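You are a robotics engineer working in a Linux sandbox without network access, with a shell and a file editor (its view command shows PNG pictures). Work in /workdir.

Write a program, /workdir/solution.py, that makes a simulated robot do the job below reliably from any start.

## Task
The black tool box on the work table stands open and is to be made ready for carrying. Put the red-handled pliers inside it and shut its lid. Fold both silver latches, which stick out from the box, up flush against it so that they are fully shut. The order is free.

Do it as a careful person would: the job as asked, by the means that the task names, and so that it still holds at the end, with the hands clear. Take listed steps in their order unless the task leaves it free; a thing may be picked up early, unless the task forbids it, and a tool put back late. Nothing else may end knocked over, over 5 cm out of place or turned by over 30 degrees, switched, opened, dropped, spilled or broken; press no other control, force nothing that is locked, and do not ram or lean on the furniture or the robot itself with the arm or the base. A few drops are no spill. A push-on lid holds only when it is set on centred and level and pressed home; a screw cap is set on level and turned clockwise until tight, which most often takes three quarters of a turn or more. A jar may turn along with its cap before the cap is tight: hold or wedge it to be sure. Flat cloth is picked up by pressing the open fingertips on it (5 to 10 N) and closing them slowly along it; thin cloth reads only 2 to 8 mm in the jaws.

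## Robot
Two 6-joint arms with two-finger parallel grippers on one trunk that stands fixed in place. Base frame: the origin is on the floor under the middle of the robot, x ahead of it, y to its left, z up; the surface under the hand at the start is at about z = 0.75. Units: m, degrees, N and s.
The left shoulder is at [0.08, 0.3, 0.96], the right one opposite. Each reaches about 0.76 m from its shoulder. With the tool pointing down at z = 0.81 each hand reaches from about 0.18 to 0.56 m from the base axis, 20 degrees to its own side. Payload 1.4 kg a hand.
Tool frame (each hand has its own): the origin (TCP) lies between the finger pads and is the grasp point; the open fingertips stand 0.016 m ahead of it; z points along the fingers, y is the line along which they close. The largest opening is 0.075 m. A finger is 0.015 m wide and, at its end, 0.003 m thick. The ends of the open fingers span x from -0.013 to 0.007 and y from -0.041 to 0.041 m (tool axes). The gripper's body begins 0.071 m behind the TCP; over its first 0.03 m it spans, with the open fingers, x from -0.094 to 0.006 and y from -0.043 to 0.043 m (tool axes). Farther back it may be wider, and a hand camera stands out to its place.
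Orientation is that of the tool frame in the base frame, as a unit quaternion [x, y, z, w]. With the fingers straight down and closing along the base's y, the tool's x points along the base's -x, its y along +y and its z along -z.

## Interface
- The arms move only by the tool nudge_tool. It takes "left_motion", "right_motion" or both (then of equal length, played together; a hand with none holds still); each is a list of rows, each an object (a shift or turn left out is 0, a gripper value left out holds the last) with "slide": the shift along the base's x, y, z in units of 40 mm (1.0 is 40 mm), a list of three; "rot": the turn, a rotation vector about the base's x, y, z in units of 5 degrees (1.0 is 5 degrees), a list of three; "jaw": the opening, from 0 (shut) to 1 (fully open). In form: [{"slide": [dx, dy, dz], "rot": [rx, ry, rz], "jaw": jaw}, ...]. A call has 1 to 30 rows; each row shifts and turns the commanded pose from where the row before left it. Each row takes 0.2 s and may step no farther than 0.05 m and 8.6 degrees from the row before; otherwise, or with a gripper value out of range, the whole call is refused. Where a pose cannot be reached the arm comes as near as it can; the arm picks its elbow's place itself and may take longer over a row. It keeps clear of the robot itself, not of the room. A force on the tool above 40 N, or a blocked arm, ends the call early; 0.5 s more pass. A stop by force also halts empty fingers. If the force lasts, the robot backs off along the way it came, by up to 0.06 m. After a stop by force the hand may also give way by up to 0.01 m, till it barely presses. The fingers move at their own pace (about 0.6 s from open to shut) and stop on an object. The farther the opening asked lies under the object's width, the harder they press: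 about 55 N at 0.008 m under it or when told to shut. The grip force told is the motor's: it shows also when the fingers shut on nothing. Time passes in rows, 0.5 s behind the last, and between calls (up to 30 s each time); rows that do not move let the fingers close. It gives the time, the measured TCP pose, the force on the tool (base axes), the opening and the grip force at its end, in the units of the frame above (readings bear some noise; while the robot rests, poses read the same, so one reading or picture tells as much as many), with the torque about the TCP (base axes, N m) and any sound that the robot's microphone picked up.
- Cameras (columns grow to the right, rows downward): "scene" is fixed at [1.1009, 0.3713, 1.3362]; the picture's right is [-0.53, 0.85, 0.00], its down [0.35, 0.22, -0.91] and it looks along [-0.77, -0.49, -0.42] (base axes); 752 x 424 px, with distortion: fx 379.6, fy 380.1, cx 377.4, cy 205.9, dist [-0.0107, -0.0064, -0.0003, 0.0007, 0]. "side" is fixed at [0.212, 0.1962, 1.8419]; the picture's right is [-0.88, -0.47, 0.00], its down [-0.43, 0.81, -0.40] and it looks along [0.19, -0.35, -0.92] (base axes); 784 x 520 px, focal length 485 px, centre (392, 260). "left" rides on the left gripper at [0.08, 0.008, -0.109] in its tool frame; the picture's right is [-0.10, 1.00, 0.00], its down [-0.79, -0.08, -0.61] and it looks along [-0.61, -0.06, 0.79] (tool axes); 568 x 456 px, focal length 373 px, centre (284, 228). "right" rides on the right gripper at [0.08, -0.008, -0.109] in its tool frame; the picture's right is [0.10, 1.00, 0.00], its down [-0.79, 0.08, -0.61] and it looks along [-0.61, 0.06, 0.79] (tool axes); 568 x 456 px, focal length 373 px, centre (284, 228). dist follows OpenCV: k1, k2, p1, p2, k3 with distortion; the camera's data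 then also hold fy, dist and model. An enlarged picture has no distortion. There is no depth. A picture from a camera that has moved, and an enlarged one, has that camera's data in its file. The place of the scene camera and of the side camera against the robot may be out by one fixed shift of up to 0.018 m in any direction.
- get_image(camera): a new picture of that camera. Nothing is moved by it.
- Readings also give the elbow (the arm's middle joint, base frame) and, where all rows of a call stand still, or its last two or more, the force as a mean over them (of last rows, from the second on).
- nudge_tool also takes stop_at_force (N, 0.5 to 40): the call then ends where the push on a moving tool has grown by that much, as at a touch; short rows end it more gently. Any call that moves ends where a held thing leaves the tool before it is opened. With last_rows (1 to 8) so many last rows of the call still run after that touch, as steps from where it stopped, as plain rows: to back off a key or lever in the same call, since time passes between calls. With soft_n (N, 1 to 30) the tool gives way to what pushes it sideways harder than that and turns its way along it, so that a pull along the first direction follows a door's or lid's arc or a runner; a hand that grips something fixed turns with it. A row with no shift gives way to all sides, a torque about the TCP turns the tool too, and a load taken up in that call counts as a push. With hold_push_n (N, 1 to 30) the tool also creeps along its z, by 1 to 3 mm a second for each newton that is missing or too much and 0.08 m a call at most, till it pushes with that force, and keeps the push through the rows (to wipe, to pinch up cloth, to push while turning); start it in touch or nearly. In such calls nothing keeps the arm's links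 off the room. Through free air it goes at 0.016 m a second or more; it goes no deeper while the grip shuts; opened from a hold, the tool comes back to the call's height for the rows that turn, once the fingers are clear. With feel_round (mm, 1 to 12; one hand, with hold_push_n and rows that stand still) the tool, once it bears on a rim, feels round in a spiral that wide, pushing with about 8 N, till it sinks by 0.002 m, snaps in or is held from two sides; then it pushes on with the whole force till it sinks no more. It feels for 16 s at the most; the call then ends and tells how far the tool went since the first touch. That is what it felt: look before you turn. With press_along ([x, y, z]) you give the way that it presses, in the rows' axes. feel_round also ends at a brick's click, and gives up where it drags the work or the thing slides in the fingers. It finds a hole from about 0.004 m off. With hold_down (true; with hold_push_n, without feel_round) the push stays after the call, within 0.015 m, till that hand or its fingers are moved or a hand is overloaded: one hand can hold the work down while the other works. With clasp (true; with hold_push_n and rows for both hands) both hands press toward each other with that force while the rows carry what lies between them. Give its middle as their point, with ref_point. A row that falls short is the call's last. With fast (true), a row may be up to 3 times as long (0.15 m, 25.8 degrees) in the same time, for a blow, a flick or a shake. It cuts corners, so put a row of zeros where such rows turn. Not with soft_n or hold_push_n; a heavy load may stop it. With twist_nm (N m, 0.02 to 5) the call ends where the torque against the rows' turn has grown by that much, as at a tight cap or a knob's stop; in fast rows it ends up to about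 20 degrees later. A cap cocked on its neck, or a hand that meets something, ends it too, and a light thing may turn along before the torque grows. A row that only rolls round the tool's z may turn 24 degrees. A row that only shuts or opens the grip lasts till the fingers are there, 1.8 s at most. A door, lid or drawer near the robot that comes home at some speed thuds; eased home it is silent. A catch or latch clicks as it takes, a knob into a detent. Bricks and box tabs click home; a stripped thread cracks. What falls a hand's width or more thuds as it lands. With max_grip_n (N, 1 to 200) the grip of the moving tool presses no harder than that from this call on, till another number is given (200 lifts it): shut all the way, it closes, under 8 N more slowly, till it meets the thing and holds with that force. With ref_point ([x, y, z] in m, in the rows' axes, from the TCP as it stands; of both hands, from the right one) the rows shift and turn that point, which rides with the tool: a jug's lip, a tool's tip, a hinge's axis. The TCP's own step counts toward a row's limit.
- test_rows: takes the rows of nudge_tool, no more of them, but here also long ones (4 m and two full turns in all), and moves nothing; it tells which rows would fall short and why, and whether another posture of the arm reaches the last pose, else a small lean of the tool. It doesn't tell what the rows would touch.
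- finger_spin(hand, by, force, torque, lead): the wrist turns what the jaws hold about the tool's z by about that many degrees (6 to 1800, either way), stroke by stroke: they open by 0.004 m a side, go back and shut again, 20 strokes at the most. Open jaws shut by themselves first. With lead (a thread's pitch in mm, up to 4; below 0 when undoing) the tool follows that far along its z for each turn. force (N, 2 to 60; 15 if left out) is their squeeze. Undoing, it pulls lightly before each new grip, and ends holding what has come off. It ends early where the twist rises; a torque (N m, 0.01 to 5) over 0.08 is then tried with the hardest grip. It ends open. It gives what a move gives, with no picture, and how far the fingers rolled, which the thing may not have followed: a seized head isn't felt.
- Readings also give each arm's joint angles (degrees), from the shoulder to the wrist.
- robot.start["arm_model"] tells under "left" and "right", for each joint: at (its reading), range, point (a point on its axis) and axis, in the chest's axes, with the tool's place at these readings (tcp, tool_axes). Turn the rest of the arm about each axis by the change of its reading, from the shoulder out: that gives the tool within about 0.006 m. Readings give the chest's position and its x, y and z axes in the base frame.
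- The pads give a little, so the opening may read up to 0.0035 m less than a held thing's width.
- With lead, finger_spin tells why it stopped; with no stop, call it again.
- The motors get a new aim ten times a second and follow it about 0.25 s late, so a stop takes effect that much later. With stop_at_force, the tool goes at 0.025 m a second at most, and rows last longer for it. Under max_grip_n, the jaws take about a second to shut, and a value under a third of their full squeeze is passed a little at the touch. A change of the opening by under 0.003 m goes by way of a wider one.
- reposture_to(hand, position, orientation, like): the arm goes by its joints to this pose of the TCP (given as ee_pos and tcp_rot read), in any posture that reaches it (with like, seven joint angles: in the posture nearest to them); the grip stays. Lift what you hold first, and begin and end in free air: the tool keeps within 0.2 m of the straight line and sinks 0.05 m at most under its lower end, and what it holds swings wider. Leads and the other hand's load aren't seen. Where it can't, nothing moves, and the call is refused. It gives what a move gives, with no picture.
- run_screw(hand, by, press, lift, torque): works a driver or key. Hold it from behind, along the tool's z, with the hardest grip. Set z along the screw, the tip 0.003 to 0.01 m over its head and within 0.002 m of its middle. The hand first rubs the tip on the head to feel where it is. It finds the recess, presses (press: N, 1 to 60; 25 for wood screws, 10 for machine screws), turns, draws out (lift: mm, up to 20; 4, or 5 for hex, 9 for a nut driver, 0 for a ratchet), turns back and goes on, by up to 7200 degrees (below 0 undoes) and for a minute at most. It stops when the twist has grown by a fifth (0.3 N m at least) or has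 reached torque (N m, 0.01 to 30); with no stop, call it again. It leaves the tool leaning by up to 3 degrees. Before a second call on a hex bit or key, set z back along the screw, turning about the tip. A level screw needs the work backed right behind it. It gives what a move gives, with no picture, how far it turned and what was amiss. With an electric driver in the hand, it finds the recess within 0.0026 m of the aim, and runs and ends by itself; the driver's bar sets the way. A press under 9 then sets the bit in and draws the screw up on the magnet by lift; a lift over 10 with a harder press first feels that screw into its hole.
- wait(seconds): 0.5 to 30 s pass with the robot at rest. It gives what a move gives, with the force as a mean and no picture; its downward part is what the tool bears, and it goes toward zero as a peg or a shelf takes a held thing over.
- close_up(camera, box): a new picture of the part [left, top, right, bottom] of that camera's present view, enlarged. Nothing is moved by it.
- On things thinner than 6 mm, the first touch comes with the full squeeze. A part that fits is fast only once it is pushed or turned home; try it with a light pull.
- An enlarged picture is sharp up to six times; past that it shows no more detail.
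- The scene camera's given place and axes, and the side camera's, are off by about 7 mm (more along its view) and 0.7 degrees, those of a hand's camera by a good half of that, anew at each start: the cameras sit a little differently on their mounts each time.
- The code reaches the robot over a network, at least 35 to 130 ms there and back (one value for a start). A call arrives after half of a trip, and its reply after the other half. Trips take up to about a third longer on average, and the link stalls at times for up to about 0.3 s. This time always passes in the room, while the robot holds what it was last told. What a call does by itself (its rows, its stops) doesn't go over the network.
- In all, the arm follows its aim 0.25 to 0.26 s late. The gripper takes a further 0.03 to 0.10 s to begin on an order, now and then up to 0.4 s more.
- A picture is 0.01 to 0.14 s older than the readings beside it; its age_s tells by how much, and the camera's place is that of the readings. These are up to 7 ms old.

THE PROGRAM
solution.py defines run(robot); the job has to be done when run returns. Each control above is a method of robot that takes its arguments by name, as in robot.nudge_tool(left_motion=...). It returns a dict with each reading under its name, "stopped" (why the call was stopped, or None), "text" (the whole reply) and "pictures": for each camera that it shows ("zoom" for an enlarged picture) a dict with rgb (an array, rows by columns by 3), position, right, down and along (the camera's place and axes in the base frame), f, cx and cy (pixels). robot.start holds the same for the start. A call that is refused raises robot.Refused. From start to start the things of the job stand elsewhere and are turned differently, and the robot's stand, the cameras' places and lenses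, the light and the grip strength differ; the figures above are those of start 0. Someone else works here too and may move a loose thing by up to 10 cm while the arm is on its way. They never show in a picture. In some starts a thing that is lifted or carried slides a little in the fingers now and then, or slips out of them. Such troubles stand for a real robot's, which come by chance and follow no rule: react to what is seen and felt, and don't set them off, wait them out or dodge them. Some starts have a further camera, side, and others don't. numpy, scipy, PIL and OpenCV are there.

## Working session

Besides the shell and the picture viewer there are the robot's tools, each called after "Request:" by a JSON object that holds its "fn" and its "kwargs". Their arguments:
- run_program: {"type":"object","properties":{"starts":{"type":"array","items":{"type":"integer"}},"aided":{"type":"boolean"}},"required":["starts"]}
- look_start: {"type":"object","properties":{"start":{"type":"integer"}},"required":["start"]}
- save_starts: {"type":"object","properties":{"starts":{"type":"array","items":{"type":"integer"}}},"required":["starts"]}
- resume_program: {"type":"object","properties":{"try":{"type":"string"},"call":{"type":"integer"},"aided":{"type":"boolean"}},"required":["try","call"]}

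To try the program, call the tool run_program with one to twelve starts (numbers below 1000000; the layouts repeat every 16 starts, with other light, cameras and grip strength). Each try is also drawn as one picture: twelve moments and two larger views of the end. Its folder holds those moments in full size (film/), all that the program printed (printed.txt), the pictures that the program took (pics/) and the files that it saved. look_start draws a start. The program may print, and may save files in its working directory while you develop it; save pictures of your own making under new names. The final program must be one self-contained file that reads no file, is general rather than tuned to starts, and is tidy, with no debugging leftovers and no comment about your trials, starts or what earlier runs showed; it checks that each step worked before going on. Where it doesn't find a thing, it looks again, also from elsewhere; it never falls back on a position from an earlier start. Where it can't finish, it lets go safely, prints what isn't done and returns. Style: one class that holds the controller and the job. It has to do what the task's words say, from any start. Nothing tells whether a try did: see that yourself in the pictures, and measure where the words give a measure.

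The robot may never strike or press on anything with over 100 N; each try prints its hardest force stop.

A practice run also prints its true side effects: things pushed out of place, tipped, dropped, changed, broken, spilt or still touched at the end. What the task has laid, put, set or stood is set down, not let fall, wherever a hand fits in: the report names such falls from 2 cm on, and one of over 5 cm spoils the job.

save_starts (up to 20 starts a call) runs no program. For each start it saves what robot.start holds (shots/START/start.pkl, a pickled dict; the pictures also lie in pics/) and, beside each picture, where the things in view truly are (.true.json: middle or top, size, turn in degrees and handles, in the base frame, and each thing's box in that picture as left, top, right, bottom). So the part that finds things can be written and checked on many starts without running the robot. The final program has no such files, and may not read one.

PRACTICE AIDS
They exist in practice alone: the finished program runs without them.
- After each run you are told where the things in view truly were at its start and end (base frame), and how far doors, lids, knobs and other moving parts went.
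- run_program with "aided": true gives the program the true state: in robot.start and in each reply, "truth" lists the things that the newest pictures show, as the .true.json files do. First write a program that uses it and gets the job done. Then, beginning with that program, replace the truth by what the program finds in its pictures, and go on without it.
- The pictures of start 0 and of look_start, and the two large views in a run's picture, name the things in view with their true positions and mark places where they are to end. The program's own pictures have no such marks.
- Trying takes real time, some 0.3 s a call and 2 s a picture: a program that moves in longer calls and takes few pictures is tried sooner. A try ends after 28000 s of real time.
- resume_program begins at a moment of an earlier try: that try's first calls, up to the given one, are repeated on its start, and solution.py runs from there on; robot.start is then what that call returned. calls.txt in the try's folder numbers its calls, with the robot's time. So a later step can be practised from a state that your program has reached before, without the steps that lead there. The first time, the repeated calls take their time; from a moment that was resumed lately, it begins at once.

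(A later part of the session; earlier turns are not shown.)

```bash
cd /workdir && sed -n 420,860p main.py
```

```text
            self.reading = self.robot.nudge_tool(**{side + "_motion": rows}, **options)
            trouble = self.reading["stopped"] or ("out of reach" in self.reading["text"] and "a pose is out of reach")
        except self.robot.Refused as refusal:
            trouble = f"a move was refused ({refusal})"
        if trouble:
            sagging = (final and "blocked" in trouble and f"row {len(rows)} " in trouble
                       and self.read_pose(side)[Z, 3] < self.aim[side][Z, 3] and norm(self.reading[side + "_force"]) < BUMP)
            self.aim[side] = self.read_pose(side)
            self.adrift.add(side)
            if not sagging:
                self.trim[side] = np.zeros(3)
                raise RuntimeError(f"{side} hand: {trouble}")

    def restate_aim(self, side):
        """Commands the aim outright, in free air, so that the next rows count from a known pose."""
        aim = self.aim[side]
        try:
            self.reading = self.robot.reposture_to(
                hand=side, position=aim[:3, 3].tolist(), orientation=Rotation.from_matrix(aim[:3, :3]).as_quat().tolist(),
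                like=self.reading[side + "_joint angles"])
        except self.robot.Refused:
            return
        if self.reading["stopped"]:
            self.aim[side] = self.read_pose(side)
        else:
            self.adrift.remove(side)

    def grip(self, side, opening, force=200):
        """Opens or shuts the fingers and returns the width that they reach."""
        self.jaw[side] = opening
        self.play(side, [{"jaw": float(opening / OPEN)}] * 4, max_grip_n=force)
        return self.reading[side + "_grip_width"]

    def release(self, side):
        self.grip(side, min(OPEN, self.reading[side + "_grip_width"] + 0.018))

    def miss(self, side, pose):
        """From the tool to where it should be."""
        return pose[:3, 3] - self.tool(side)[:3, 3]

    def settle(self, side, pose, within=0.002, most=0.02):
        """Offsets the commands till the soft arm has come to the pose; the offset stays."""
        for _ in range(4):
            miss = self.miss(side, pose)
            if norm(miss) < within:
                return
            self.trim[side] = self.trim[side] + 0.8 * miss
            self.trim[side] *= min(1.0, most / norm(self.trim[side]))
            self.move(side, pose, pace=0.01)

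    def sink(self, side, pose):
        """Goes down to the pose in short steps; False if the hand comes to bear on something first."""
        way = self.miss(side, pose)
        for rest in np.linspace(1, 0, int(norm(way) / 0.014) + 2)[1:]:
            self.move(side, shift(*(-rest * way)) @ pose, pace=0.015)
            if self.reading[side + "_force"][Z] > BUMP:
                return False
        return True

    def touch_down(self, side, pose, depth, give):
        """Lowers the command from the pose, by depth at most, till the tool bears hard or has stood still for give of it."""
        lowest, moving = self.tool(side)[Z, 3], 0.0
        for sunk in np.arange(0.004, depth, 0.004):
            if self.reading[side + "_force"][Z] > BUMP:
                return
            self.move(side, shift(z=-sunk) @ pose, pace=0.01)
            if self.tool(side)[Z, 3] < lowest - 0.0015:
                lowest, moving = self.tool(side)[Z, 3], sunk
            elif sunk - moving > give:
                return

    def travel(self, side, pose, jaw=None, pace=0.04):
        """Goes through free air, above the things on the table, by way of other postures if need be."""
        jaw = self.jaw[side] if jaw is None else jaw
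        ends = np.array([self.joints(side), self.inverse(side, pose)[0]])

        def clearances(joints):
            return np.stack([self.clearance(side, joints, max(jaw, self.jaw[side]), self.solids(floor=floor), load=self.load[side])
                             for floor in (0.0, CLUTTER)], -1)

        end_gaps, thirds = clearances(ends), np.linspace(*ends, 4)
        for spread, count in ((0, 1), (8, 40), (16, 80), (30, 160), (45, 320), (25, 640)):
            corners = np.tile(thirds, (count, 1, 1))
            scatter = self.rng.normal(size=(count, 1, 6)) + 0.5 * self.rng.normal(size=(count, 2, 6))
            corners[:, 1:3] += np.radians(spread) * scatter * (0.7, 1, 1, 1, 0.7, 0.7)
            corners = corners[(self.joint_room(side, corners[:, 1:3]) > (5 if spread else 0)).all(1)]
            routes = np.concatenate([np.linspace(corners[:, k], corners[:, k + 1], 9, axis=1)[:, 1:]
                                     for k in range(3)], 1)
            away = norm(routes[:, :, None, :4] - ends[:, :4], axis=-1, keepdims=True)
            needed = np.minimum((end_gaps + 0.04 * away).min(2), 0.035) - 0.004
            gaps = clearances(routes)
            cost = norm(np.diff(corners, axis=1), axis=-1).sum(1) + 100 * np.maximum(0.05 - gaps, 0).mean((1, 2))
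            cost[(gaps < needed).any((1, 2))] = np.inf
            if np.isfinite(cost).any():
                best = corners[np.argmin(cost)]
                steps = [np.linspace(a, b, int(abs(b - a).max() / np.radians(5)) + 2)[1:] for a, b in zip(best, best[1:])]
                self.trim[side] = np.zeros(3)
                self.move(side, self.forward(side, np.vstack(steps)), jaw, pace)
                if side in self.adrift and self.load[side] is None:
                    self.restate_aim(side)
                return
        raise RuntimeError(f"{side} hand: no clear way through the air")

    @property
    def free_hands(self):
        return [side for side in SIDES if side not in self.drawn]

    def rest_pose(self, side):
        """Close to the shoulder and off to the hand's own side."""
        heading = 35 if side == "left" else -35
        return shift(*self.shoulder[side]) @ turn(Z, heading) @ shift(0.27, 0, 0.05) @ leaning(0, 15)

    def park(self, side):
        if side in self.free_hands and norm(self.miss(side, self.rest_pose(side))) > 0.02:
            self.travel(side, self.rest_pose(side))

    def back_off(self, side):
        """Draws the hand out of a tight place in short straight moves."""
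        self.trim[side] = np.zeros(3)
        ways = np.array(grid(*[(-1, 0, 1)] * 3))[..., 0].T
        for _ in range(6):
            tool, joints = self.tool(side), self.joints(side)
            free = self.clearance(side, joints, self.jaw[side], self.solids(floor=CLUTTER), load=self.load[side])
            if free > 0.015:
                return
            steps = np.vstack([ways[ways.any(1) & (ways[:, Z] >= 0)], -tool[:3, Z]])
            steps = steps / norm(steps, axis=1)[:, None]
            reach = steps[:, None] * np.linspace(0.01, 0.04, 4)[:, None]
            paths = shift(*np.moveaxis(reach, -1, 0)) @ tool
            joints, room = self.inverse(side, paths)
            gaps = self.clearance(side, joints, self.jaw[side], self.solids(), load=self.load[side])
            merit = np.minimum(gaps, 0.03).mean(1) + 0.006 * (steps[:, Z] - steps @ tool[:3, Z]) - (room.min(1) < 1)
            self.move(side, paths[np.argmax(merit)], pace=0.012)

    def search(self, build, bounds, sides=SIDES, jaw=OPEN, touch=(), angles=None, load=None, least=0.004):
        """Breeds the tool path with the most joint room and clearance for its cost: (merit, side, path) or None.

        build turns columns of values within bounds into paths and their costs.
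        touch (as a list) and angles may differ from one pose of the paths to the next.
        The other arm is taken to be parked; one that holds the lid, from the third pose on.
        """
        low, high = np.transpose(bounds)
        plans = []
        for side in sides:
            values = self.rng.uniform(low, high, (15000, len(low)))
            parents, merits = values[:0], np.zeros(0)
            for generation in range(16):
                paths, cost = build(*values.T[..., None])
                joints, room = self.inverse(side, paths)
                outward = np.degrees(joints[..., 0].mean(1)) * (1 if side == "left" else -1)
                room = np.min([room.min(1), 60 - outward, 55 - np.degrees(abs(np.diff(joints, axis=1)).max((1, 2)))], 0)
                merit = np.minimum(room, 14) / 14 - 0.3 * np.maximum(5 - room, 0) - cost[:, 0] + 1.5
                if generation:
                    kept = np.flatnonzero(merit > merits[-1])[:200]
                elif room.max() > -10:
                    kept = np.argsort(-np.minimum(room, 6), kind="stable")[:1200]
                else:
                    break
                gap = np.min([self.clearance(side, joints[kept, k], jaw, self.solids(None if angles is None else angles[k]),
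                                             touch[k] if isinstance(touch, list) else touch, load,
                                             parked=k > 1 or other(side) in self.free_hands)
                              for k in range(paths.shape[1])], 0)
                merit[kept] -= 75 * np.maximum(0.02 - gap, 0) + 200 * np.maximum(least + 0.002 - gap, 0)
                plans += [(merit[i], side, paths[i]) for i in kept[(room[kept] > 4) & (gap > least)]]
                parents, merits = np.vstack([parents, values[kept]]), np.r_[merits, merit[kept]]
                fittest = np.argsort(-merits)[:20]
                parents, merits = parents[fittest], merits[fittest]
                a, b, c = self.rng.choice(parents, (3, 800))
                scatter = 0.1 * 0.75**generation * (high - low) * self.rng.normal(size=a.shape)
                values = np.clip(a + self.rng.uniform(0, 0.8, (len(a), 1)) * (b - c) + scatter, low, high)
        return best_of(plans)

    # ------------------------------------------------------------------ pictures

    @staticmethod
    def given_pose(picture):
        pose = shift(*picture["position"])
        axes = np.transpose([picture["right"], picture["down"], picture["along"]])
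        pose[:3, :3] = Rotation.from_matrix(axes).as_matrix()
        return pose

    def take_picture(self, camera):
        picture = dict(self.robot.get_image(camera=camera)["pictures"][camera])
        picture.update(name=camera, given=self.given_pose(picture))
        if camera in SIDES:
            picture["joints"] = self.read_joints(camera)
        picture["light"] = cv2.GaussianBlur(np.log(picture["rgb"].astype(np.float32).mean(2) + 12), (0, 0), 0.7)
        return picture

    def camera_pose(self, picture, state=None):
        """The camera's true pose."""
        state, name = self.state if state is None else state, picture["name"]
        pose = picture["given"] @ to_pose(state[self.ROWS[name]])
        if name in SIDES:
            joints = picture["joints"]
            pose = self.forward(name, joints + state[self.ROWS[name + " arm"]]) @ inv(self.forward(name, joints)) @ pose
        return pose

    @staticmethod
    def project(picture, points):
        """The pixels (column, row) of points in the camera's frame, and which of them lie in the picture."""
        depth = np.maximum(points[..., Z], 1e-3)
        x, y = np.clip(points[..., X] / depth, -1.6, 1.6), np.clip(points[..., Y] / depth, -1.6, 1.6)
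        if "dist" in picture:
            k1, k2, p1, p2, k3 = picture["dist"]
            r = x * x + y * y
            gain = 1 + r * (k1 + r * (k2 + r * k3))
            x, y = x * gain + 2 * p1 * x * y + p2 * (r + 2 * x * x), y * gain + p1 * (r + 2 * y * y) + 2 * p2 * x * y
        u, v = picture["f"] * x + picture["cx"] - 0.5, picture.get("fy", picture["f"]) * y + picture["cy"] - 0.5
        height, width = picture["rgb"].shape[:2]
        return np.stack([u, v], -1), (depth > 0.03) & (u > 3) & (u < width - 4) & (v > 3) & (v < height - 4)

    @staticmethod
    def unblocked(points, eye, solids=((), (), ()), balls=None):
        """Which points (n, 3) can be seen from the eye, past the solids and the balls."""
        free = np.ones(len(points), bool)
        for frame, half, name in zip(*solids):
            if name == "table":
                continue
            start = (points - frame[:3, 3]) @ frame[:3, :3]
            way = (eye - frame[:3, 3]) @ frame[:3, :3] - start + 1e-12
            a, b = (0.0003 - half - start) / way, (half - 0.0003 - start) / way
            enter, leave = np.minimum(a, b).max(1), np.maximum(a, b).min(1)
            free &= (leave < np.maximum(enter, 0.004 / norm(way, axis=1))) | (enter > 1)
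        if balls is not None:
            centres, radii = balls[0] - eye, balls[1] + 0.004
            far = norm(centres, axis=1) > radii + 0.02
            centres, radii = centres[far], radii[far]
            distance = norm(points - eye, axis=1)[:, None]
            along = np.clip((points - eye) @ centres.T / distance, 0, distance)
            nearest = (centres**2).sum(1) - 2 * along * ((points - eye) @ centres.T / distance) + along**2
            free &= (nearest > radii**2).all(1)
        return free

    def robot_balls(self):
        centres, radii = zip(*(self.arm_balls(side) for side in SIDES))
        return np.vstack(centres), np.concatenate(radii)

    def viewpoint(self, side, points, groups, near=None, from_above=False):
        """A tool pose from which the hand's camera sees most of the points, from many of their groups.

        It is sought around the joint angles near, else all over the space in front of the arm.
        """
        if near is None:
            inward = -1 if side == "left" else 1
            joints = np.radians(self.rng.uniform((-45, -25, 45, 20, -35, -70), (45, 45, 125, 85, 35, 70), (1500, 6)))
            joints[:, 0] += np.radians(15) * inward
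            effort = 0.03 * norm(joints - self.joints(side), axis=1)
        else:
            joints = near + np.radians(self.rng.normal(size=(1500, 6)) * self.rng.uniform(3, 25, (1500, 1)))
            effort = 0.35 * norm(joints - near, axis=1)
        lens, mount = self.lenses[side], self.lens_mounts[side]
        cameras = self.forward(side, joints) @ mount
        fingers = FINGER_BALLS + (0, self.jaw[side] / 2, 0, 0)
        hand = np.vstack([fingers, fingers * (1, -1, 1, 1), HAND_BALLS])
        hand = place(inv(mount), hand[:, :3]), hand[:, 3]
        local = place(inv(cameras), points)
        framed = self.project(lens, local * (1.1, 1.1, 1))[1] & (norm(local, axis=-1) < 0.65)
        if from_above:
            rays = cameras[:, :3, 3] - points.mean(0)
            effort += 0.8 * (1 - rays[:, Z] / norm(rays, axis=1)) + 0.5 * norm(rays, axis=1)
        promise = framed.mean(1) * (self.joint_room(side, joints) > 6)
        order = np.argsort(effort - promise)[:400]
        order = order[promise[order] > 0]
        order = order[self.clearance(side, joints[order], OPEN, self.solids(floor=CLUTTER), load=self.load[side]) > 0.04]
        solids, merits = self.solids(), []
        for i in order[:120]:
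            seen = framed[i] & self.unblocked(points, cameras[i, :3, 3], solids)
            seen &= self.unblocked(local[i], np.zeros(3), balls=hand)
            merits.append(np.sqrt(np.bincount(groups, seen)).sum())
        if not merits or max(merits) == 0:
            raise RuntimeError(f"{side} hand: no place to look from")
        return self.forward(side, joints[order[np.argmax(np.array(merits) / max(merits) - effort[order[:120]])]])

    # ------------------------------------------------------------------ finding the box

    @staticmethod
    def edge_maps(picture, reach):
        """For each of 12 directions, how surely a straight edge runs that way within reach pixels."""
        if ("edges", reach) not in picture:
            down, right = np.gradient(cv2.GaussianBlur(picture["light"], (0, 0), 0.8))
            maps = []
            for angle in np.arange(12) * np.pi / 12:
                cos, sin = np.cos(angle), np.sin(angle)
                a, b = np.meshgrid(np.arange(-7, 8), np.arange(-7, 8))
                line = np.exp(-((a * cos + b * sin) / 6) ** 2 - ((b * cos - a * sin) / 0.8) ** 2).astype(np.float32)
                across = abs(cv2.filter2D(np.float32(down * cos - right * sin), -1, line / line.sum()))
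                along = cv2.filter2D(np.float32(abs(right * cos + down * sin)), -1, line / line.sum())
                edge = np.clip(across / 0.02, 0, 1) * np.clip(1.5 - 3 * along / (across + 1e-4), 0, 1)
                edge = cv2.dilate(edge, np.ones((reach, reach), np.uint8))
                maps.append(cv2.GaussianBlur(edge, (0, 0), 0.4 * reach + 0.4))
            picture["edges", reach] = np.array(maps)
        return picture["edges", reach]

    def edge_support(self, picture, views, points, steps, reach):
        """How well edges of the picture follow the model's, for poses of the box in the camera's frame."""
        maps = self.edge_maps(picture, reach)
        pixels, framed = self.project(picture, place(views, points))
        way = self.project(picture, place(views, points + steps))[0] - pixels
        direction = np.rint(np.arctan2(way[..., 1], way[..., 0]) * 12 / np.pi).astype(int) % 12
        u, v = np.moveaxis(np.rint(pixels * framed[..., None]).astype(int), -1, 0)
        weight = np.minimum(norm(way, axis=-1), 8) * framed
        return ((maps[direction, v, u] - 0.3) * weight).sum(-1)

    def edges_in_sight(self, picture, view, angles):
        """Which edge points the camera should see, with the box at that pose in its frame."""
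        camera, points = self.camera_pose(picture), self.edges(angles)[0]
        solids = self.solids(angles, camera @ view)
        framed = self.project(picture, place(view, points))[1]
        return framed & self.unblocked(place(camera @ view, points), camera[:3, 3], solids, self.robot_balls())

    def fit_box(self, picture, view, angles):
        """Fits the box's pose in the camera's frame and its parts' angles to the nearest edges."""
        along = np.arange(-4.0, 5.0)
        damping = np.diag([4e4] * 3 + [1e3] * 3 + [1e2 if 0 < angles[LID] < WIDE_OPEN[LID] else 1e12] + [1e2] * 2)
        for radius in (6, 5, 4, 3, 2, 2):
            seen = self.edges_in_sight(picture, view, angles)
            points, steps = (values[seen] for values in self.edges(angles))
            pixels = self.project(picture, place(view, points))[0]
            tangent = self.project(picture, place(view, points + steps))[0] - pixels
            length = norm(tangent, axis=1) + 1e-9
            tangent /= length[:, None]
            normal = tangent[:, ::-1] * (1, -1)
            across = np.arange(-radius - 1, radius + 1.1, 0.5)
            probes = (pixels[:, None, None] + across[:, None, None] * normal[:, None, None]
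                      + along[:, None] * tangent[:, None, None])
            profile = map_coordinates(picture["light"], [probes[..., 1], probes[..., 0]], order=1, mode="nearest").mean(2)
            slope = abs(profile[:, 2:] - profile[:, :-2])
            peak = slope[:, 1:-1] * (slope[:, 1:-1] >= np.maximum(slope[:, 2:], slope[:, :-2]))
            strength, across = np.clip(peak / 0.07, 0, 1) * (peak > 0.018), across[2:-2]
            nearest = np.argmax(strength * np.exp(-(across / radius) ** 2), 1)
            targets = pixels + across[nearest, None] * normal
            strength, length = strength[np.arange(len(nearest)), nearest], np.minimum(length, 8)

            def misfit(change):
                moved = self.edges(angles + np.r_[0, np.degrees(change[6:])])[0][seen]
                return ((self.project(picture, place(view @ to_pose(change[:6]), moved))[0] - targets) * normal).sum(1)

            change = np.zeros(9)
            error = misfit(change)
            slopes = np.transpose([misfit(step) - error for step in 1e-5 * np.eye(9)]) / 1e-5
            for _ in range(3):
                weight = strength * length / 8 / (1 + ((error + slopes @ change) / (0.3 * radius + 0.3)) ** 2)
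                information = slopes.T @ (slopes * weight[:, None])
                change = -np.linalg.solve(information + damping, slopes.T @ (weight * error))
            view = view @ to_pose(change[:6])
            angles = np.clip(angles + np.r_[0, np.degrees(change[6:])], 0, WIDE_OPEN)
        fitting = (abs(error + slopes @ change) < 1.2) * np.minimum(2 * strength, 1) * length
        fitted, expected = (np.bincount(self.edge_part[seen], values, 4) for values in (fitting, length))
        return {"view": view, "angles": angles, "information": information[:6, :6], "fitted": fitted,
                "expected": expected, "support": fitted.sum() - 0.4 * expected.sum()}

    def guesses_nearby(self, picture):
        """The likeliest poses of the box in the camera's frame, within the estimate's uncertainty."""
        view, slopes = self.predict(picture, self.state)
        spread = slopes @ self.covariance @ slopes.T + np.diag([0.002] * 3 + [0.003] * 3) ** 2
        seen = self.edges_in_sight(picture, view, self.angles)
        points, steps = (values[seen] for values in self.edges(self.angles))
        changes = np.zeros((1, 6))
        for scale, reach, kept in ((1.3, 9, 30), (0.5, 7, 12), (0.2, 3, 3)):
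            scatter = scale * self.rng.multivariate_normal(np.zeros(6), spread, 2400)
            changes = np.vstack([changes, scatter + np.resize(changes, scatter.shape)])
            changes = changes[np.argsort(-self.edge_support(picture, view @ to_pose(changes), points, steps, reach))[:kept]]
        return [view, *(view @ to_pose(changes))]

    def guesses_anywhere(self, picture, angles):
        """The likeliest poses of the box in the camera's frame, from all over the table."""
        x, y, yaw = (v[:, 0] for v in grid(np.arange(0.3, 0.82, 0.016), np.arange(-0.55, 0.55, 0.016), np.arange(-110, 111, 5)))
        views = inv(self.camera_pose(picture)) @ shift(x, y, self.state[0, Z]) @ turn(Z, yaw)
        middles = np.array([(a, b, 0.02) for a in (-0.05, 0.05) for b in (-0.15, -0.05, 0.05, 0.15)])
        middles = np.vstack([middles, place(self.part_pose(LID, angles[LID]), middles + (0, 0, RIM + 0.01))])
        pixels, framed = self.project(picture, place(views, middles))
        u, v = np.moveaxis(np.rint(pixels * framed[..., None]).astype(int), -1, 0)
        dark = picture["light"] < np.log(110)
        plausible = np.flatnonzero(((dark[v, u] & framed).sum(1) >= 0.75 * framed.sum(1)) & (framed.mean(1) > 0.4))
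        points, steps = self.edges(angles)
        support = np.zeros(len(plausible))
        for first in range(0, len(plausible), 3000):
            batch = plausible[first:first + 3000]
            support[first:first + 3000] = self.edge_support(picture, views[batch], points[::7], steps[::7], 9)
        chosen = []
        for i in plausible[np.argsort(-support)[:1500]]:
            if len(chosen) < 40 and all(np.hypot(x[i] - x[j], y[i] - y[j]) > 0.03 or abs(yaw[i] - yaw[j]) > 8 for j in chosen):
                chosen.append(i)
        guesses = []
        for view in views[chosen]:
            seen = self.edges_in_sight(picture, view, angles)
            for scale, reach in ((1.0, 7), (0.4, 3)):
                near = view @ to_pose(scale * self.rng.normal(size=(300, 6)) * (0.01, 0.01, 0.008, 0.025, 0.025, 0.04))
                support = self.edge_support(picture, near, points[seen][::2], steps[seen][::2], reach)
                view = near[np.argmax(support)]
            guesses.append((support.max(), view))
        return [view for _, view in sorted(guesses, key=lambda guess: -guess[0])[:5]]

    def predict(self, picture, state):
        """The box's pose in the camera's frame, and how it changes with the state."""
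        def view(values):
            return inv(self.camera_pose(picture, values)) @ self.box_from(values[0])

        expected = view(state)
        changes = 1e-5 * np.eye(state.size).reshape(-1, *state.shape)
        return expected, np.transpose([to_vector(inv(expected) @ view(state + change)) for change in changes]) / 1e-5

    def loosen(self, row, spread):
        """Adds uncertainty to six values of the state."""
        index = 6 * self.ROWS[row] + np.arange(6)
        self.covariance[index, index] += np.square(spread)

    def box_may_have_slid(self, distance):
        self.loosen("box", (distance, distance, 0, 0, 0, 5 * distance))

    def fuse(self, picture, fit):
        """Takes a fit into the estimate, by an iterated Kalman step."""
        noise = inv(fit["information"] / 6 + np.eye(6)) + np.diag([0.001] * 3 + [0.002] * 3) ** 2
        state = self.state
        for _ in range(3):
            view, slopes = self.predict(picture, state)
            surprise = to_vector(inv(view) @ fit["view"]) + slopes @ (state - self.state).ravel()
            spread = slopes @ self.covariance @ slopes.T + noise
            if surprise @ np.linalg.solve(spread, surprise) > 30:
                self.box_may_have_slid(0.05)
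                spread = slopes @ self.covariance @ slopes.T + noise
            gain = self.covariance @ slopes.T @ inv(spread)
            state = self.state + (gain @ surprise).reshape(state.shape)
        self.state, self.covariance = state, self.covariance - gain @ spread @ gain.T

    def observe(self, picture, anywhere=False):
        """Fits the box to a picture and, if it fits well, brings the estimate up to date."""
        name = picture["name"]
        if name in SIDES:
            moved = norm(picture["joints"] - self.last_look[name])
            self.loosen(name + " arm", np.radians(np.full(6, 0.1 + 0.2 * np.sqrt(moved))))
            self.last_look[name] = picture["joints"]
        if anywhere:
            lids = {self.angles[LID], 0.0, WIDE_OPEN[LID]} if self.box_found else {self.angles[LID]}
            guesses = [(view, angles) for angles in self.lid_stages(list(lids)) for view in self.guesses_anywhere(picture, angles)]
        else:
            guesses = [(view, self.angles) for view in self.guesses_nearby(picture)]
        fit = max((self.fit_box(picture, *guess) for guess in guesses), key=lambda fit: fit["support"], default=None)
        if not fit or fit["expected"].sum() < 500 or fit["fitted"].sum() < (0.72 if anywhere else 0.6) * fit["expected"].sum():
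            return None
```

```bash
cd /workdir && sed -n 860,1200p main.py
```

```text
            return None
        if anywhere:
            box = self.camera_pose(picture) @ fit["view"]
            self.state[0, [0, 1, 5]] = box[X, 3], box[Y, 3], np.arctan2(box[Y, X], box[X, X])
            self.box_may_have_slid(0.1)
        self.fuse(picture, fit)
        self.box_found = True
        if anywhere or fit["fitted"][LID] > max(150, 0.6 * fit["expected"][LID]):
            self.angles[LID] = round(fit["angles"][LID], 1)
        return fit

    def measure_angle(self, part, pictures):
        """The angle at which the lid or a latch fits the pictures best, and the support for each angle."""
        candidates = np.arange(0, WIDE_OPEN[part] + 1, 2.5)
        support = np.zeros(len(candidates))
        for picture in pictures:
            view = inv(self.camera_pose(picture)) @ self.box
            for i, angle in enumerate(candidates):
                angles = np.where(np.arange(4) == part, angle, self.angles)
                seen = self.edges_in_sight(picture, view, angles) & (self.edge_part == part)
                points, steps = (values[seen] for values in self.edges(angles))
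                support[i] += self.edge_support(picture, view, points, steps, 5 if part == LID else 3)
        return candidates[np.argmax(support)], support

    def find_box(self, lid_moved=False):
        """Looks for the box with the fixed cameras, and with the hands' if these do not show it."""
        pictures = [self.take_picture(camera) for camera in self.fixed_cameras]
        if lid_moved:
            self.angles[LID] = self.measure_angle(LID, pictures)[0]
        if self.box_found and any([self.observe(picture) for picture in pictures]):
            return
        for picture in pictures:
            if self.observe(picture, anywhere=True):
                for further in pictures:
                    if further is not picture:
                        self.observe(further)
                return
        for heading in (0, -25, 25):
            for side in self.free_hands:
                inward = (heading - 30) * (1 if side == "left" else -1)
                self.travel(side, shift(*self.shoulder[side]) @ turn(Z, inward) @ shift(0.24, 0, 0.13) @ leaning(0, 25))
                found = self.observe(self.take_picture(side), anywhere=True)
                self.park(side)
                if found:
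                    return
        raise RuntimeError("the tool box was not found")

    def sight_box(self, side, before=None):
        """Looks at the box with a hand's camera, if possible from a posture like that of the pose before."""
        for attempt in range(4):
            near = self.inverse(side, before)[0] if before is not None and attempt < 2 else None
            self.travel(side, self.viewpoint(side, place(self.box, self.edges(self.angles)[0]), self.edge_number, near))
            picture = self.take_picture(side)
            if self.observe(picture):
                return picture
            self.box_may_have_slid(0.005)
            self.find_box()
        raise RuntimeError(f"the {side} hand's camera does not find the box")

    # ------------------------------------------------------------------ finding the pliers

    @staticmethod
    def half_pattern(x, y):
        """Weights over the plane of the pliers' left half: for red on its handle, for steel, and for neither around."""
        def beside(line):
            along, across = np.transpose(line)
            offset = y - np.interp(x, along, across)
            return np.hypot(x - np.clip(x, along[0], along[-1]), offset), offset * x < 0

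        off_handle, (off_steel, outside) = beside(HANDLE)[0], beside(STEEL)
        red = 1.0 * (off_handle < 0.006) - 0.55 * ((off_handle > 0.009) & (off_handle < 0.019))
        steel = 0.6 * (off_steel < 0.004) - 0.55 * ((off_steel > 0.008) & (off_steel < 0.016) & outside & (abs(x) > 0.014))
        return np.float32(red), np.float32(steel)

    def plane_view(self, picture, plane, x, y):
        """Redness, brightness and visibility of points (x, y) on a plane."""
        camera = self.camera_pose(picture)
        points = place(plane, np.stack([x.ravel(), y.ravel(), 0 * x.ravel()], 1)).reshape(*x.shape, 3)
        pixels, framed = self.project(picture, place(inv(camera), points))
        coarse = points[::3, ::3]
        free = self.unblocked(coarse.reshape(-1, 3), camera[:3, 3], self.solids(), self.robot_balls())
        free = np.kron(free.reshape(coarse.shape[:2]), np.ones((3, 3), bool))[:x.shape[0], :x.shape[1]]
        r, g, b = cv2.remap(np.float32(picture["rgb"]), np.float32(pixels), None, cv2.INTER_LINEAR).transpose(2, 0, 1)
        saturation = (r - np.maximum(g, b)) / (np.minimum(r, 160) + 15)  # overexposed handles look pink
        red = np.clip((saturation - 0.15) / 0.2, 0, 1) * np.clip(3 - 10 * (g - b) / (r + 15), 0, 1)
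        return np.float32([red, np.clip((np.minimum(g, b) - 60) / 70, 0, 1), free]) * framed

    def match_pliers(self, picture, plane, half):
        """The best matches for the pliers on a plane, within half (x, y) of its origin."""
        cell = 0.003 if max(half) > 0.2 else 0.002
        x, y = np.meshgrid(*(np.arange(-h - 0.14, h + 0.14, cell) for h in half))
        maps = self.plane_view(picture, plane, x, y)
        a, b = np.meshgrid(*[np.arange(-round(0.146 / cell), round(0.146 / cell) + 1) * cell] * 2)
        left, right = np.zeros((2, 60) + x.shape, np.float32)
        for step, heading in enumerate(np.radians(np.arange(0, 360, 6))):
            along, across = a * np.cos(heading) + b * np.sin(heading), b * np.cos(heading) - a * np.sin(heading)
            for responses, sign in ((left, 1), (right, -1)):
                for image, weights in zip(maps, self.half_pattern(along, sign * across)):
                    responses[step] += cv2.filter2D(image, -1, weights, borderType=cv2.BORDER_CONSTANT)
        best = np.max([(np.roll(left, spread, 0) + right).max(0) for spread in range(7)], 0)
        matches = []
        for _ in range(3):
            i = np.unravel_index(np.argmax(best), best.shape)
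            best[np.hypot(x - x[i], y - y[i]) < 0.05] = -np.inf
            totals = [np.roll(left[:, i[0], i[1]], spread) + right[:, i[0], i[1]] for spread in range(7)]
            spread, step = np.unravel_index(np.argmax(totals), (7, 60))
            guess = 1000 * x[i], 1000 * y[i], 6 * step - 3 * spread, 6 * spread
            matches.append(self.refine_match(maps, (x[0, 0], y[0, 0]), cell, guess).moved(plane))
        return matches

    def refine_match(self, maps, corner, cell, guess):
        """Refines a guess (x and y in mm, heading, spread) on the maps of a plane, and scores it; 1 is a full match."""
        x, y = np.meshgrid(np.arange(-0.146, 0.054, 0.0015), np.arange(-0.03, 0.042, 0.0015))
        weights = np.array(self.half_pattern(x, y))
        used = weights.any(0)
        half, weights = np.c_[x[used], y[used]], np.tile(weights[:, used], 2)
        soft = [cv2.GaussianBlur(image, (0, 0), 0.0016 / cell) for image in maps[:2]]

        def pliers(values):
            return Pliers(shift(values[0] / 1000, values[1] / 1000) @ turn(Z, values[2]), np.clip(values[3], 0, 40))

        def sample(images, values):
            cells = (pliers(values).points(half)[:, :2] - corner) / cell
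            return np.array([map_coordinates(image, cells.T[::-1], order=1) for image in images])

        best = minimize(lambda values: -(sample(soft, values) * weights).sum(), guess, method="Nelder-Mead",
                        options={"initial_simplex": guess + 3 * np.eye(5, 4), "xatol": 0.2, "fatol": 1}).x
        red, bright, free = sample(maps, best)
        shown, whole = (np.maximum(red, free) * np.maximum(weights, 0)).sum(), np.maximum(weights, 0).sum()
        score = (red @ weights[0] + bright @ weights[1]) / max(shown, 0.4 * whole)
        return pliers(best)._replace(score=score, shown=shown / whole)

    def spot_pliers(self, picture, near=None, raised=0.0):
        """The best match for the pliers on the table or in the box, anywhere or near where they were."""
        middle, half = ((0.42, 0.0), (0.3, 0.55)) if near is None else (near.middle[:2], (0.11, 0.11))
        matches = self.match_pliers(picture, shift(*middle, self.table + PLIERS_MIDDLE + raised), half)
        if near is None or any(map(self.in_box, [near, *matches])):
            inside = self.match_pliers(picture, self.box @ shift(z=PLIERS_MIDDLE), (0.01, 0.1))
            matches = [match for match in matches if not self.in_box(match)] + inside
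        heading = np.zeros(3) if near is None else near.pose[:3, X]
        return max(matches, key=lambda match: match.score * np.sqrt(match.shown) + 0.06 * match.pose[:3, X] @ heading)

    def in_box(self, pliers):
        """Whether the pliers lie between the box's walls."""
        return bool((abs(place(inv(self.box), pliers.points())[:, :2]) < (DEPTH + 0.01, LENGTH + 0.01)).all())

    def inspect_pliers(self, side, pliers, before=None):
        """Looks from close by for the pliers that are thought to lie there; returns them or None."""
        x, y = grid(np.linspace(-0.14, 0.06, 9), (-0.04, -0.02, 0.02, 0.04))
        for _ in range(3):
            near = None if before is None else self.inverse(side, before)[0]
            points = place(pliers.pose, np.hstack([x, y, 0 * x]))
            self.travel(side, self.viewpoint(side, points, np.arange(len(x)), near, from_above=True))
            picture = self.take_picture(side)
            self.observe(picture)
            seen = self.spot_pliers(picture, pliers)
            if not seen.likely:
                return None
            if seen.sure or seen.score > 0.68 and seen.shown > 0.4 and norm(seen.middle - pliers.middle) < 0.02:
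                return seen
            pliers, before = seen, None
        return None

    def survey(self):
        """Yields pictures of the table and the box's floor: first the fixed cameras', then the hands'."""
        for side in SIDES:
            self.park(side)
        for camera in self.fixed_cameras:
            yield self.take_picture(camera)
        x, y = grid(np.arange(0.12, 0.7, 0.035), np.arange(-0.55, 0.56, 0.035))
        points = np.hstack([x, y, 0 * x + self.table + 0.02])
        distance = {side: norm((points - self.shoulder[side])[:, :2], axis=1) for side in SIDES}
        unseen = np.ones(len(points), bool)
        for _ in range(10):
            wanted = {side: unseen & (distance[side] < 0.55) & (distance[side] < distance[other(side)] + 0.1) for side in SIDES}
            side = max(reversed(SIDES), key=lambda side: wanted[side].sum())
            if wanted[side].sum() < 6:
                return
            self.park(other(side))
            self.travel(side, self.viewpoint(side, points[wanted[side]], np.arange(wanted[side].sum())))
            picture = self.take_picture(side)
            self.observe(picture)
            eye = self.camera_pose(picture)
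            framed = self.project(picture, place(inv(eye), points) * (1.1, 1.1, 1))[1]
            unseen &= ~(framed & self.unblocked(points, eye[:3, 3], self.solids(), self.robot_balls()))
            yield picture

    def nearer_hand(self, pliers):
        return min(SIDES, key=lambda side: norm((pliers.middle - self.shoulder[side])[:2]))

    def find_pliers(self):
        """Finds the pliers, where they were last or else anywhere, and makes sure of them from close by."""
        def guesses():
            if self.pliers:
                yield self.pliers
            yield from (match for match in map(self.spot_pliers, self.survey()) if match.likely)

        for guess in guesses():
            side, stowed = self.nearer_hand(guess), self.in_box(guess)
            if stowed or norm((guess.middle - self.shoulder[side])[:2]) < 0.65:
                self.park(other(side))
                self.pliers = self.inspect_pliers(side, guess) or (guess if stowed and guess.sure else None)
                if self.pliers:
                    return
        raise RuntimeError("the pliers were not found")

    # ------------------------------------------------------------------ putting the pliers in

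    @staticmethod
    def hold(pitch, lean=0.0, jaw=OPEN):
        """The tool over a point of the pliers, facing their jaws, with its fingertips level with their underside."""
        lift = 0.01 * abs(np.sin(np.radians(pitch))) + jaw / 2 * abs(np.sin(np.radians(lean))) - PLIERS_MIDDLE
        return shift(z=lift) @ leaning(0, pitch, lean) @ FINGERTIP

    def plan_hold(self, side, jaw, places, half=0, ease=None):
        """The best way down to a place along the pliers, or along one half of them: (merit, side, path, jaw) or None.

        A hold to carry them by (with ease) is more upright than one to slide them by.
        """
        def build(along, pitch, lean, skew, flip, slant_x, slant_y):
            heights = np.array([0.13, 0.09, 0.05, 0.012, 0])
            paths = (self.pliers.pose @ turn(Z, -half * self.pliers.spread / 2) @ shift(along, half * HANDLE[1][Y])
                     @ turn(Z, 180 * (flip > 0) + skew)
                     @ shift(slant_x * heights * (heights > 0.02), slant_y * np.maximum(heights - 0.03, 0), heights)
                     @ self.hold(pitch, lean, jaw))
            cost = 0.012 * abs(pitch) + 0.05 * (abs(lean) + abs(skew)) + 0.5 * np.hypot(slant_x, slant_y) + abs(half)
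            if ease:
                cost += 0.07 * abs(lean) + 40 * abs(along - PLIERS_BALANCE) - np.interp(pitch, PITCHES, ease)
            return paths, cost

        limits = np.array((PITCHES[-1], 8, 0, 1, 0.8, 0.6) if ease else (50, 25, 20, 1, 1, 1))
        plan = self.search(build, [places, *zip(-limits, limits)], (side,), jaw, ("table",))
        return plan and (*plan, jaw)

    def plan_grasp(self, sides):
        """The best way to take both handles: (merit, side, path, jaw) or None."""
        places = [along for along in np.arange(-0.075, -0.046, 0.002) if self.pliers.width(along - 0.01) < 0.062]
        if not places:
            return None
        for side in set(sides) - set(self.ease):
            loads = [Pliers(inv(shift(PLIERS_BALANCE) @ self.hold(pitch))) for pitch in PITCHES]
            self.ease[side] = [(self.plan_setting_down(side, load) or [-10])[0] for load in loads]
        return best_of(self.plan_hold(side, OPEN, (places[0], places[-1]), ease=self.ease[side]) for side in sides)

    def plan_tugging(self, sides):
        """The best way to pinch the neck or the jaws, which shuts the pliers, or else one handle."""
        holds = [(min(OPEN, self.pliers.width(-0.026) + 0.022), (-0.026, -0.016), 0),
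                 (min(OPEN, self.pliers.width(0.026) + 0.022), (0.014, 0.026), 0),
                 (PINCH, (-0.115, -0.07), 1), (PINCH, (-0.115, -0.07), -1)]
        return best_of(self.plan_hold(side, *hold) for side in sides for hold in holds)

    def plan_setting_down(self, side, load):
        """The best way down into the box for pliers that lie so in the hand: (merit, side, path) or None."""
        way = (self.box[:2, 3] - self.shoulder[side][:2]) @ self.box[:2, :2]
        outward = turn(Z, np.degrees(np.arctan2(way[Y], way[X])))
        heights = np.array([0.23, 0.18, 0.13, 0.09, 0.05, 0.012, 0])

        def build(x, y, roll, tilt, lean, slant_x, slant_y, rearing):
            end = outward @ leaning(0, tilt, lean) @ turn(Z, roll)
            outline = place(end @ FINGERTIP, load.points())[..., Z]
            tips = place(end, [(0, -HELD / 2, 0), (0, HELD / 2, 0)])[..., Z]
            lift = np.maximum(PLIERS_MIDDLE - outline.min(-1), 0.002 - tips.min(-1))
            reared = outward @ turn(Y, -rearing * (heights / heights[0]) ** 2) @ inv(outward) @ end
            paths = self.box @ shift(x + slant_x * heights, y + slant_y * heights, lift + heights) @ reared @ FINGERTIP
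            fall = lift + outline.mean(-1) - PLIERS_MIDDLE
            return paths, 25 * fall + 100 * np.maximum(fall - 0.014, 0) + 0.3 * np.hypot(slant_x, slant_y) + 0.005 * rearing

        bounds = ((-0.06, 0.06), (-0.14, 0.14), (-115, 115), (-10, 50), (-30, 30), (-0.7, 0.7), (-0.9, 0.9), (0, 45))
        return self.search(build, bounds, (side,), HELD + 0.012, ("floor", "table"), load=load)

    def pick_up(self):
        """Grasps the pliers and lifts them; returns the hand, or None if they had to be tugged into shape first."""
        sides = [side for side in SIDES if norm((self.pliers.middle - self.shoulder[side])[:2]) < 0.6]
        plan = self.plan_grasp(sides) or self.plan_tugging(sides)
        if not plan:
            self.obstacles.clear()
            raise RuntimeError("no hand can get at the pliers")
        side, above = plan[1], plan[2][0]
        self.park(other(side))
        self.sight_box(side, above)
        self.pliers = self.inspect_pliers(side, self.pliers, above)
        if not self.pliers:
            raise RuntimeError("the pliers are no longer where they were")
        grasping = self.plan_grasp([side])
        plan = grasping or self.plan_tugging([side])
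        if not plan:
            raise RuntimeError(f"the {side} hand cannot get at the pliers")
        width = self.seize(*plan[1:])
        if not grasping:
            self.tug(side)
            return None
        if abs(width - HELD) > 0.012:
            self.grip(side, OPEN)
            raise RuntimeError("the pliers were not caught by both handles")
        load = inv(self.tool(side)) @ self.pliers.pose
        self.load[side] = Pliers(shift(y=-load[Y, 3]) @ load)
        self.lift_out(side)
        return side

    def seize(self, side, path, jaw):
        """Goes down the path and shuts the fingers on the pliers; returns their width.

        A look on the way centres the fingers. A look at the table, whose height is then felt,
        places them along the pliers, and tells whether it is the table that they have met.
        """
        self.travel(side, path[0], jaw)
        self.move(side, path[1], pace=0.02)
        if not self.sink(side, path[2]):
            self.note_obstacle(side)
        path = inv(self.pliers.pose) @ path
        self.follow_pliers(self.spot_pliers(self.take_picture(side), self.pliers), lengthwise=False)
        self.settle(side, self.pliers.pose @ path[2], most=0.012)
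        for _ in range(3):
            if self.sink(side, self.pliers.pose @ path[3]):
                self.touch_down(side, self.pliers.pose @ path[3], 0.045, give=0.007)
            raised = self.pliers.pose[Z, 3] - self.miss(side, self.pliers.pose @ path[4])[Z] - self.table - PLIERS_MIDDLE
            picture = self.take_picture(side)
            touched, below = (self.spot_pliers(picture, self.pliers, height) for height in (raised, 0.0))
            held_up = raised > 0.01 and below.score > touched.score
            self.follow_pliers(below if held_up else touched)
            along, across, _ = (inv(self.pliers.pose) @ self.tool(side) - path[4])[:3, 3]
            if held_up and (abs(across) < 0.008 or raised > 0.028):
                self.note_obstacle(side)
            if abs(along) < 0.009 and abs(across) < 0.01 and not held_up:
                return self.grip(side, 0.0)
            self.move(side, shift(z=0.025) @ self.tool(side), pace=0.01)
            self.settle(side, shift(z=0.015) @ self.pliers.pose @ path[3], within=0.001)
        raise RuntimeError("the fingers do not come down around the pliers")

    def follow_pliers(self, seen, lengthwise=True):
        """Takes up where a look from right over the pliers has shown them, if that is near where they were."""
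        change = inv(self.pliers.pose) @ seen.pose
        if not seen.likely:
            raise RuntimeError("the pliers are no longer where they were")
        if (abs(change[:2, 3]) > (0.045, 0.022)).any() or change[X, X] < 0.96 or seen.spread > self.pliers.spread + 12:
            self.pliers = seen
            raise RuntimeError("the pliers have moved")
        change[X, 3] *= lengthwise
        self.pliers = self.pliers._replace(pose=self.pliers.pose @ change)

    def note_obstacle(self, side):
```

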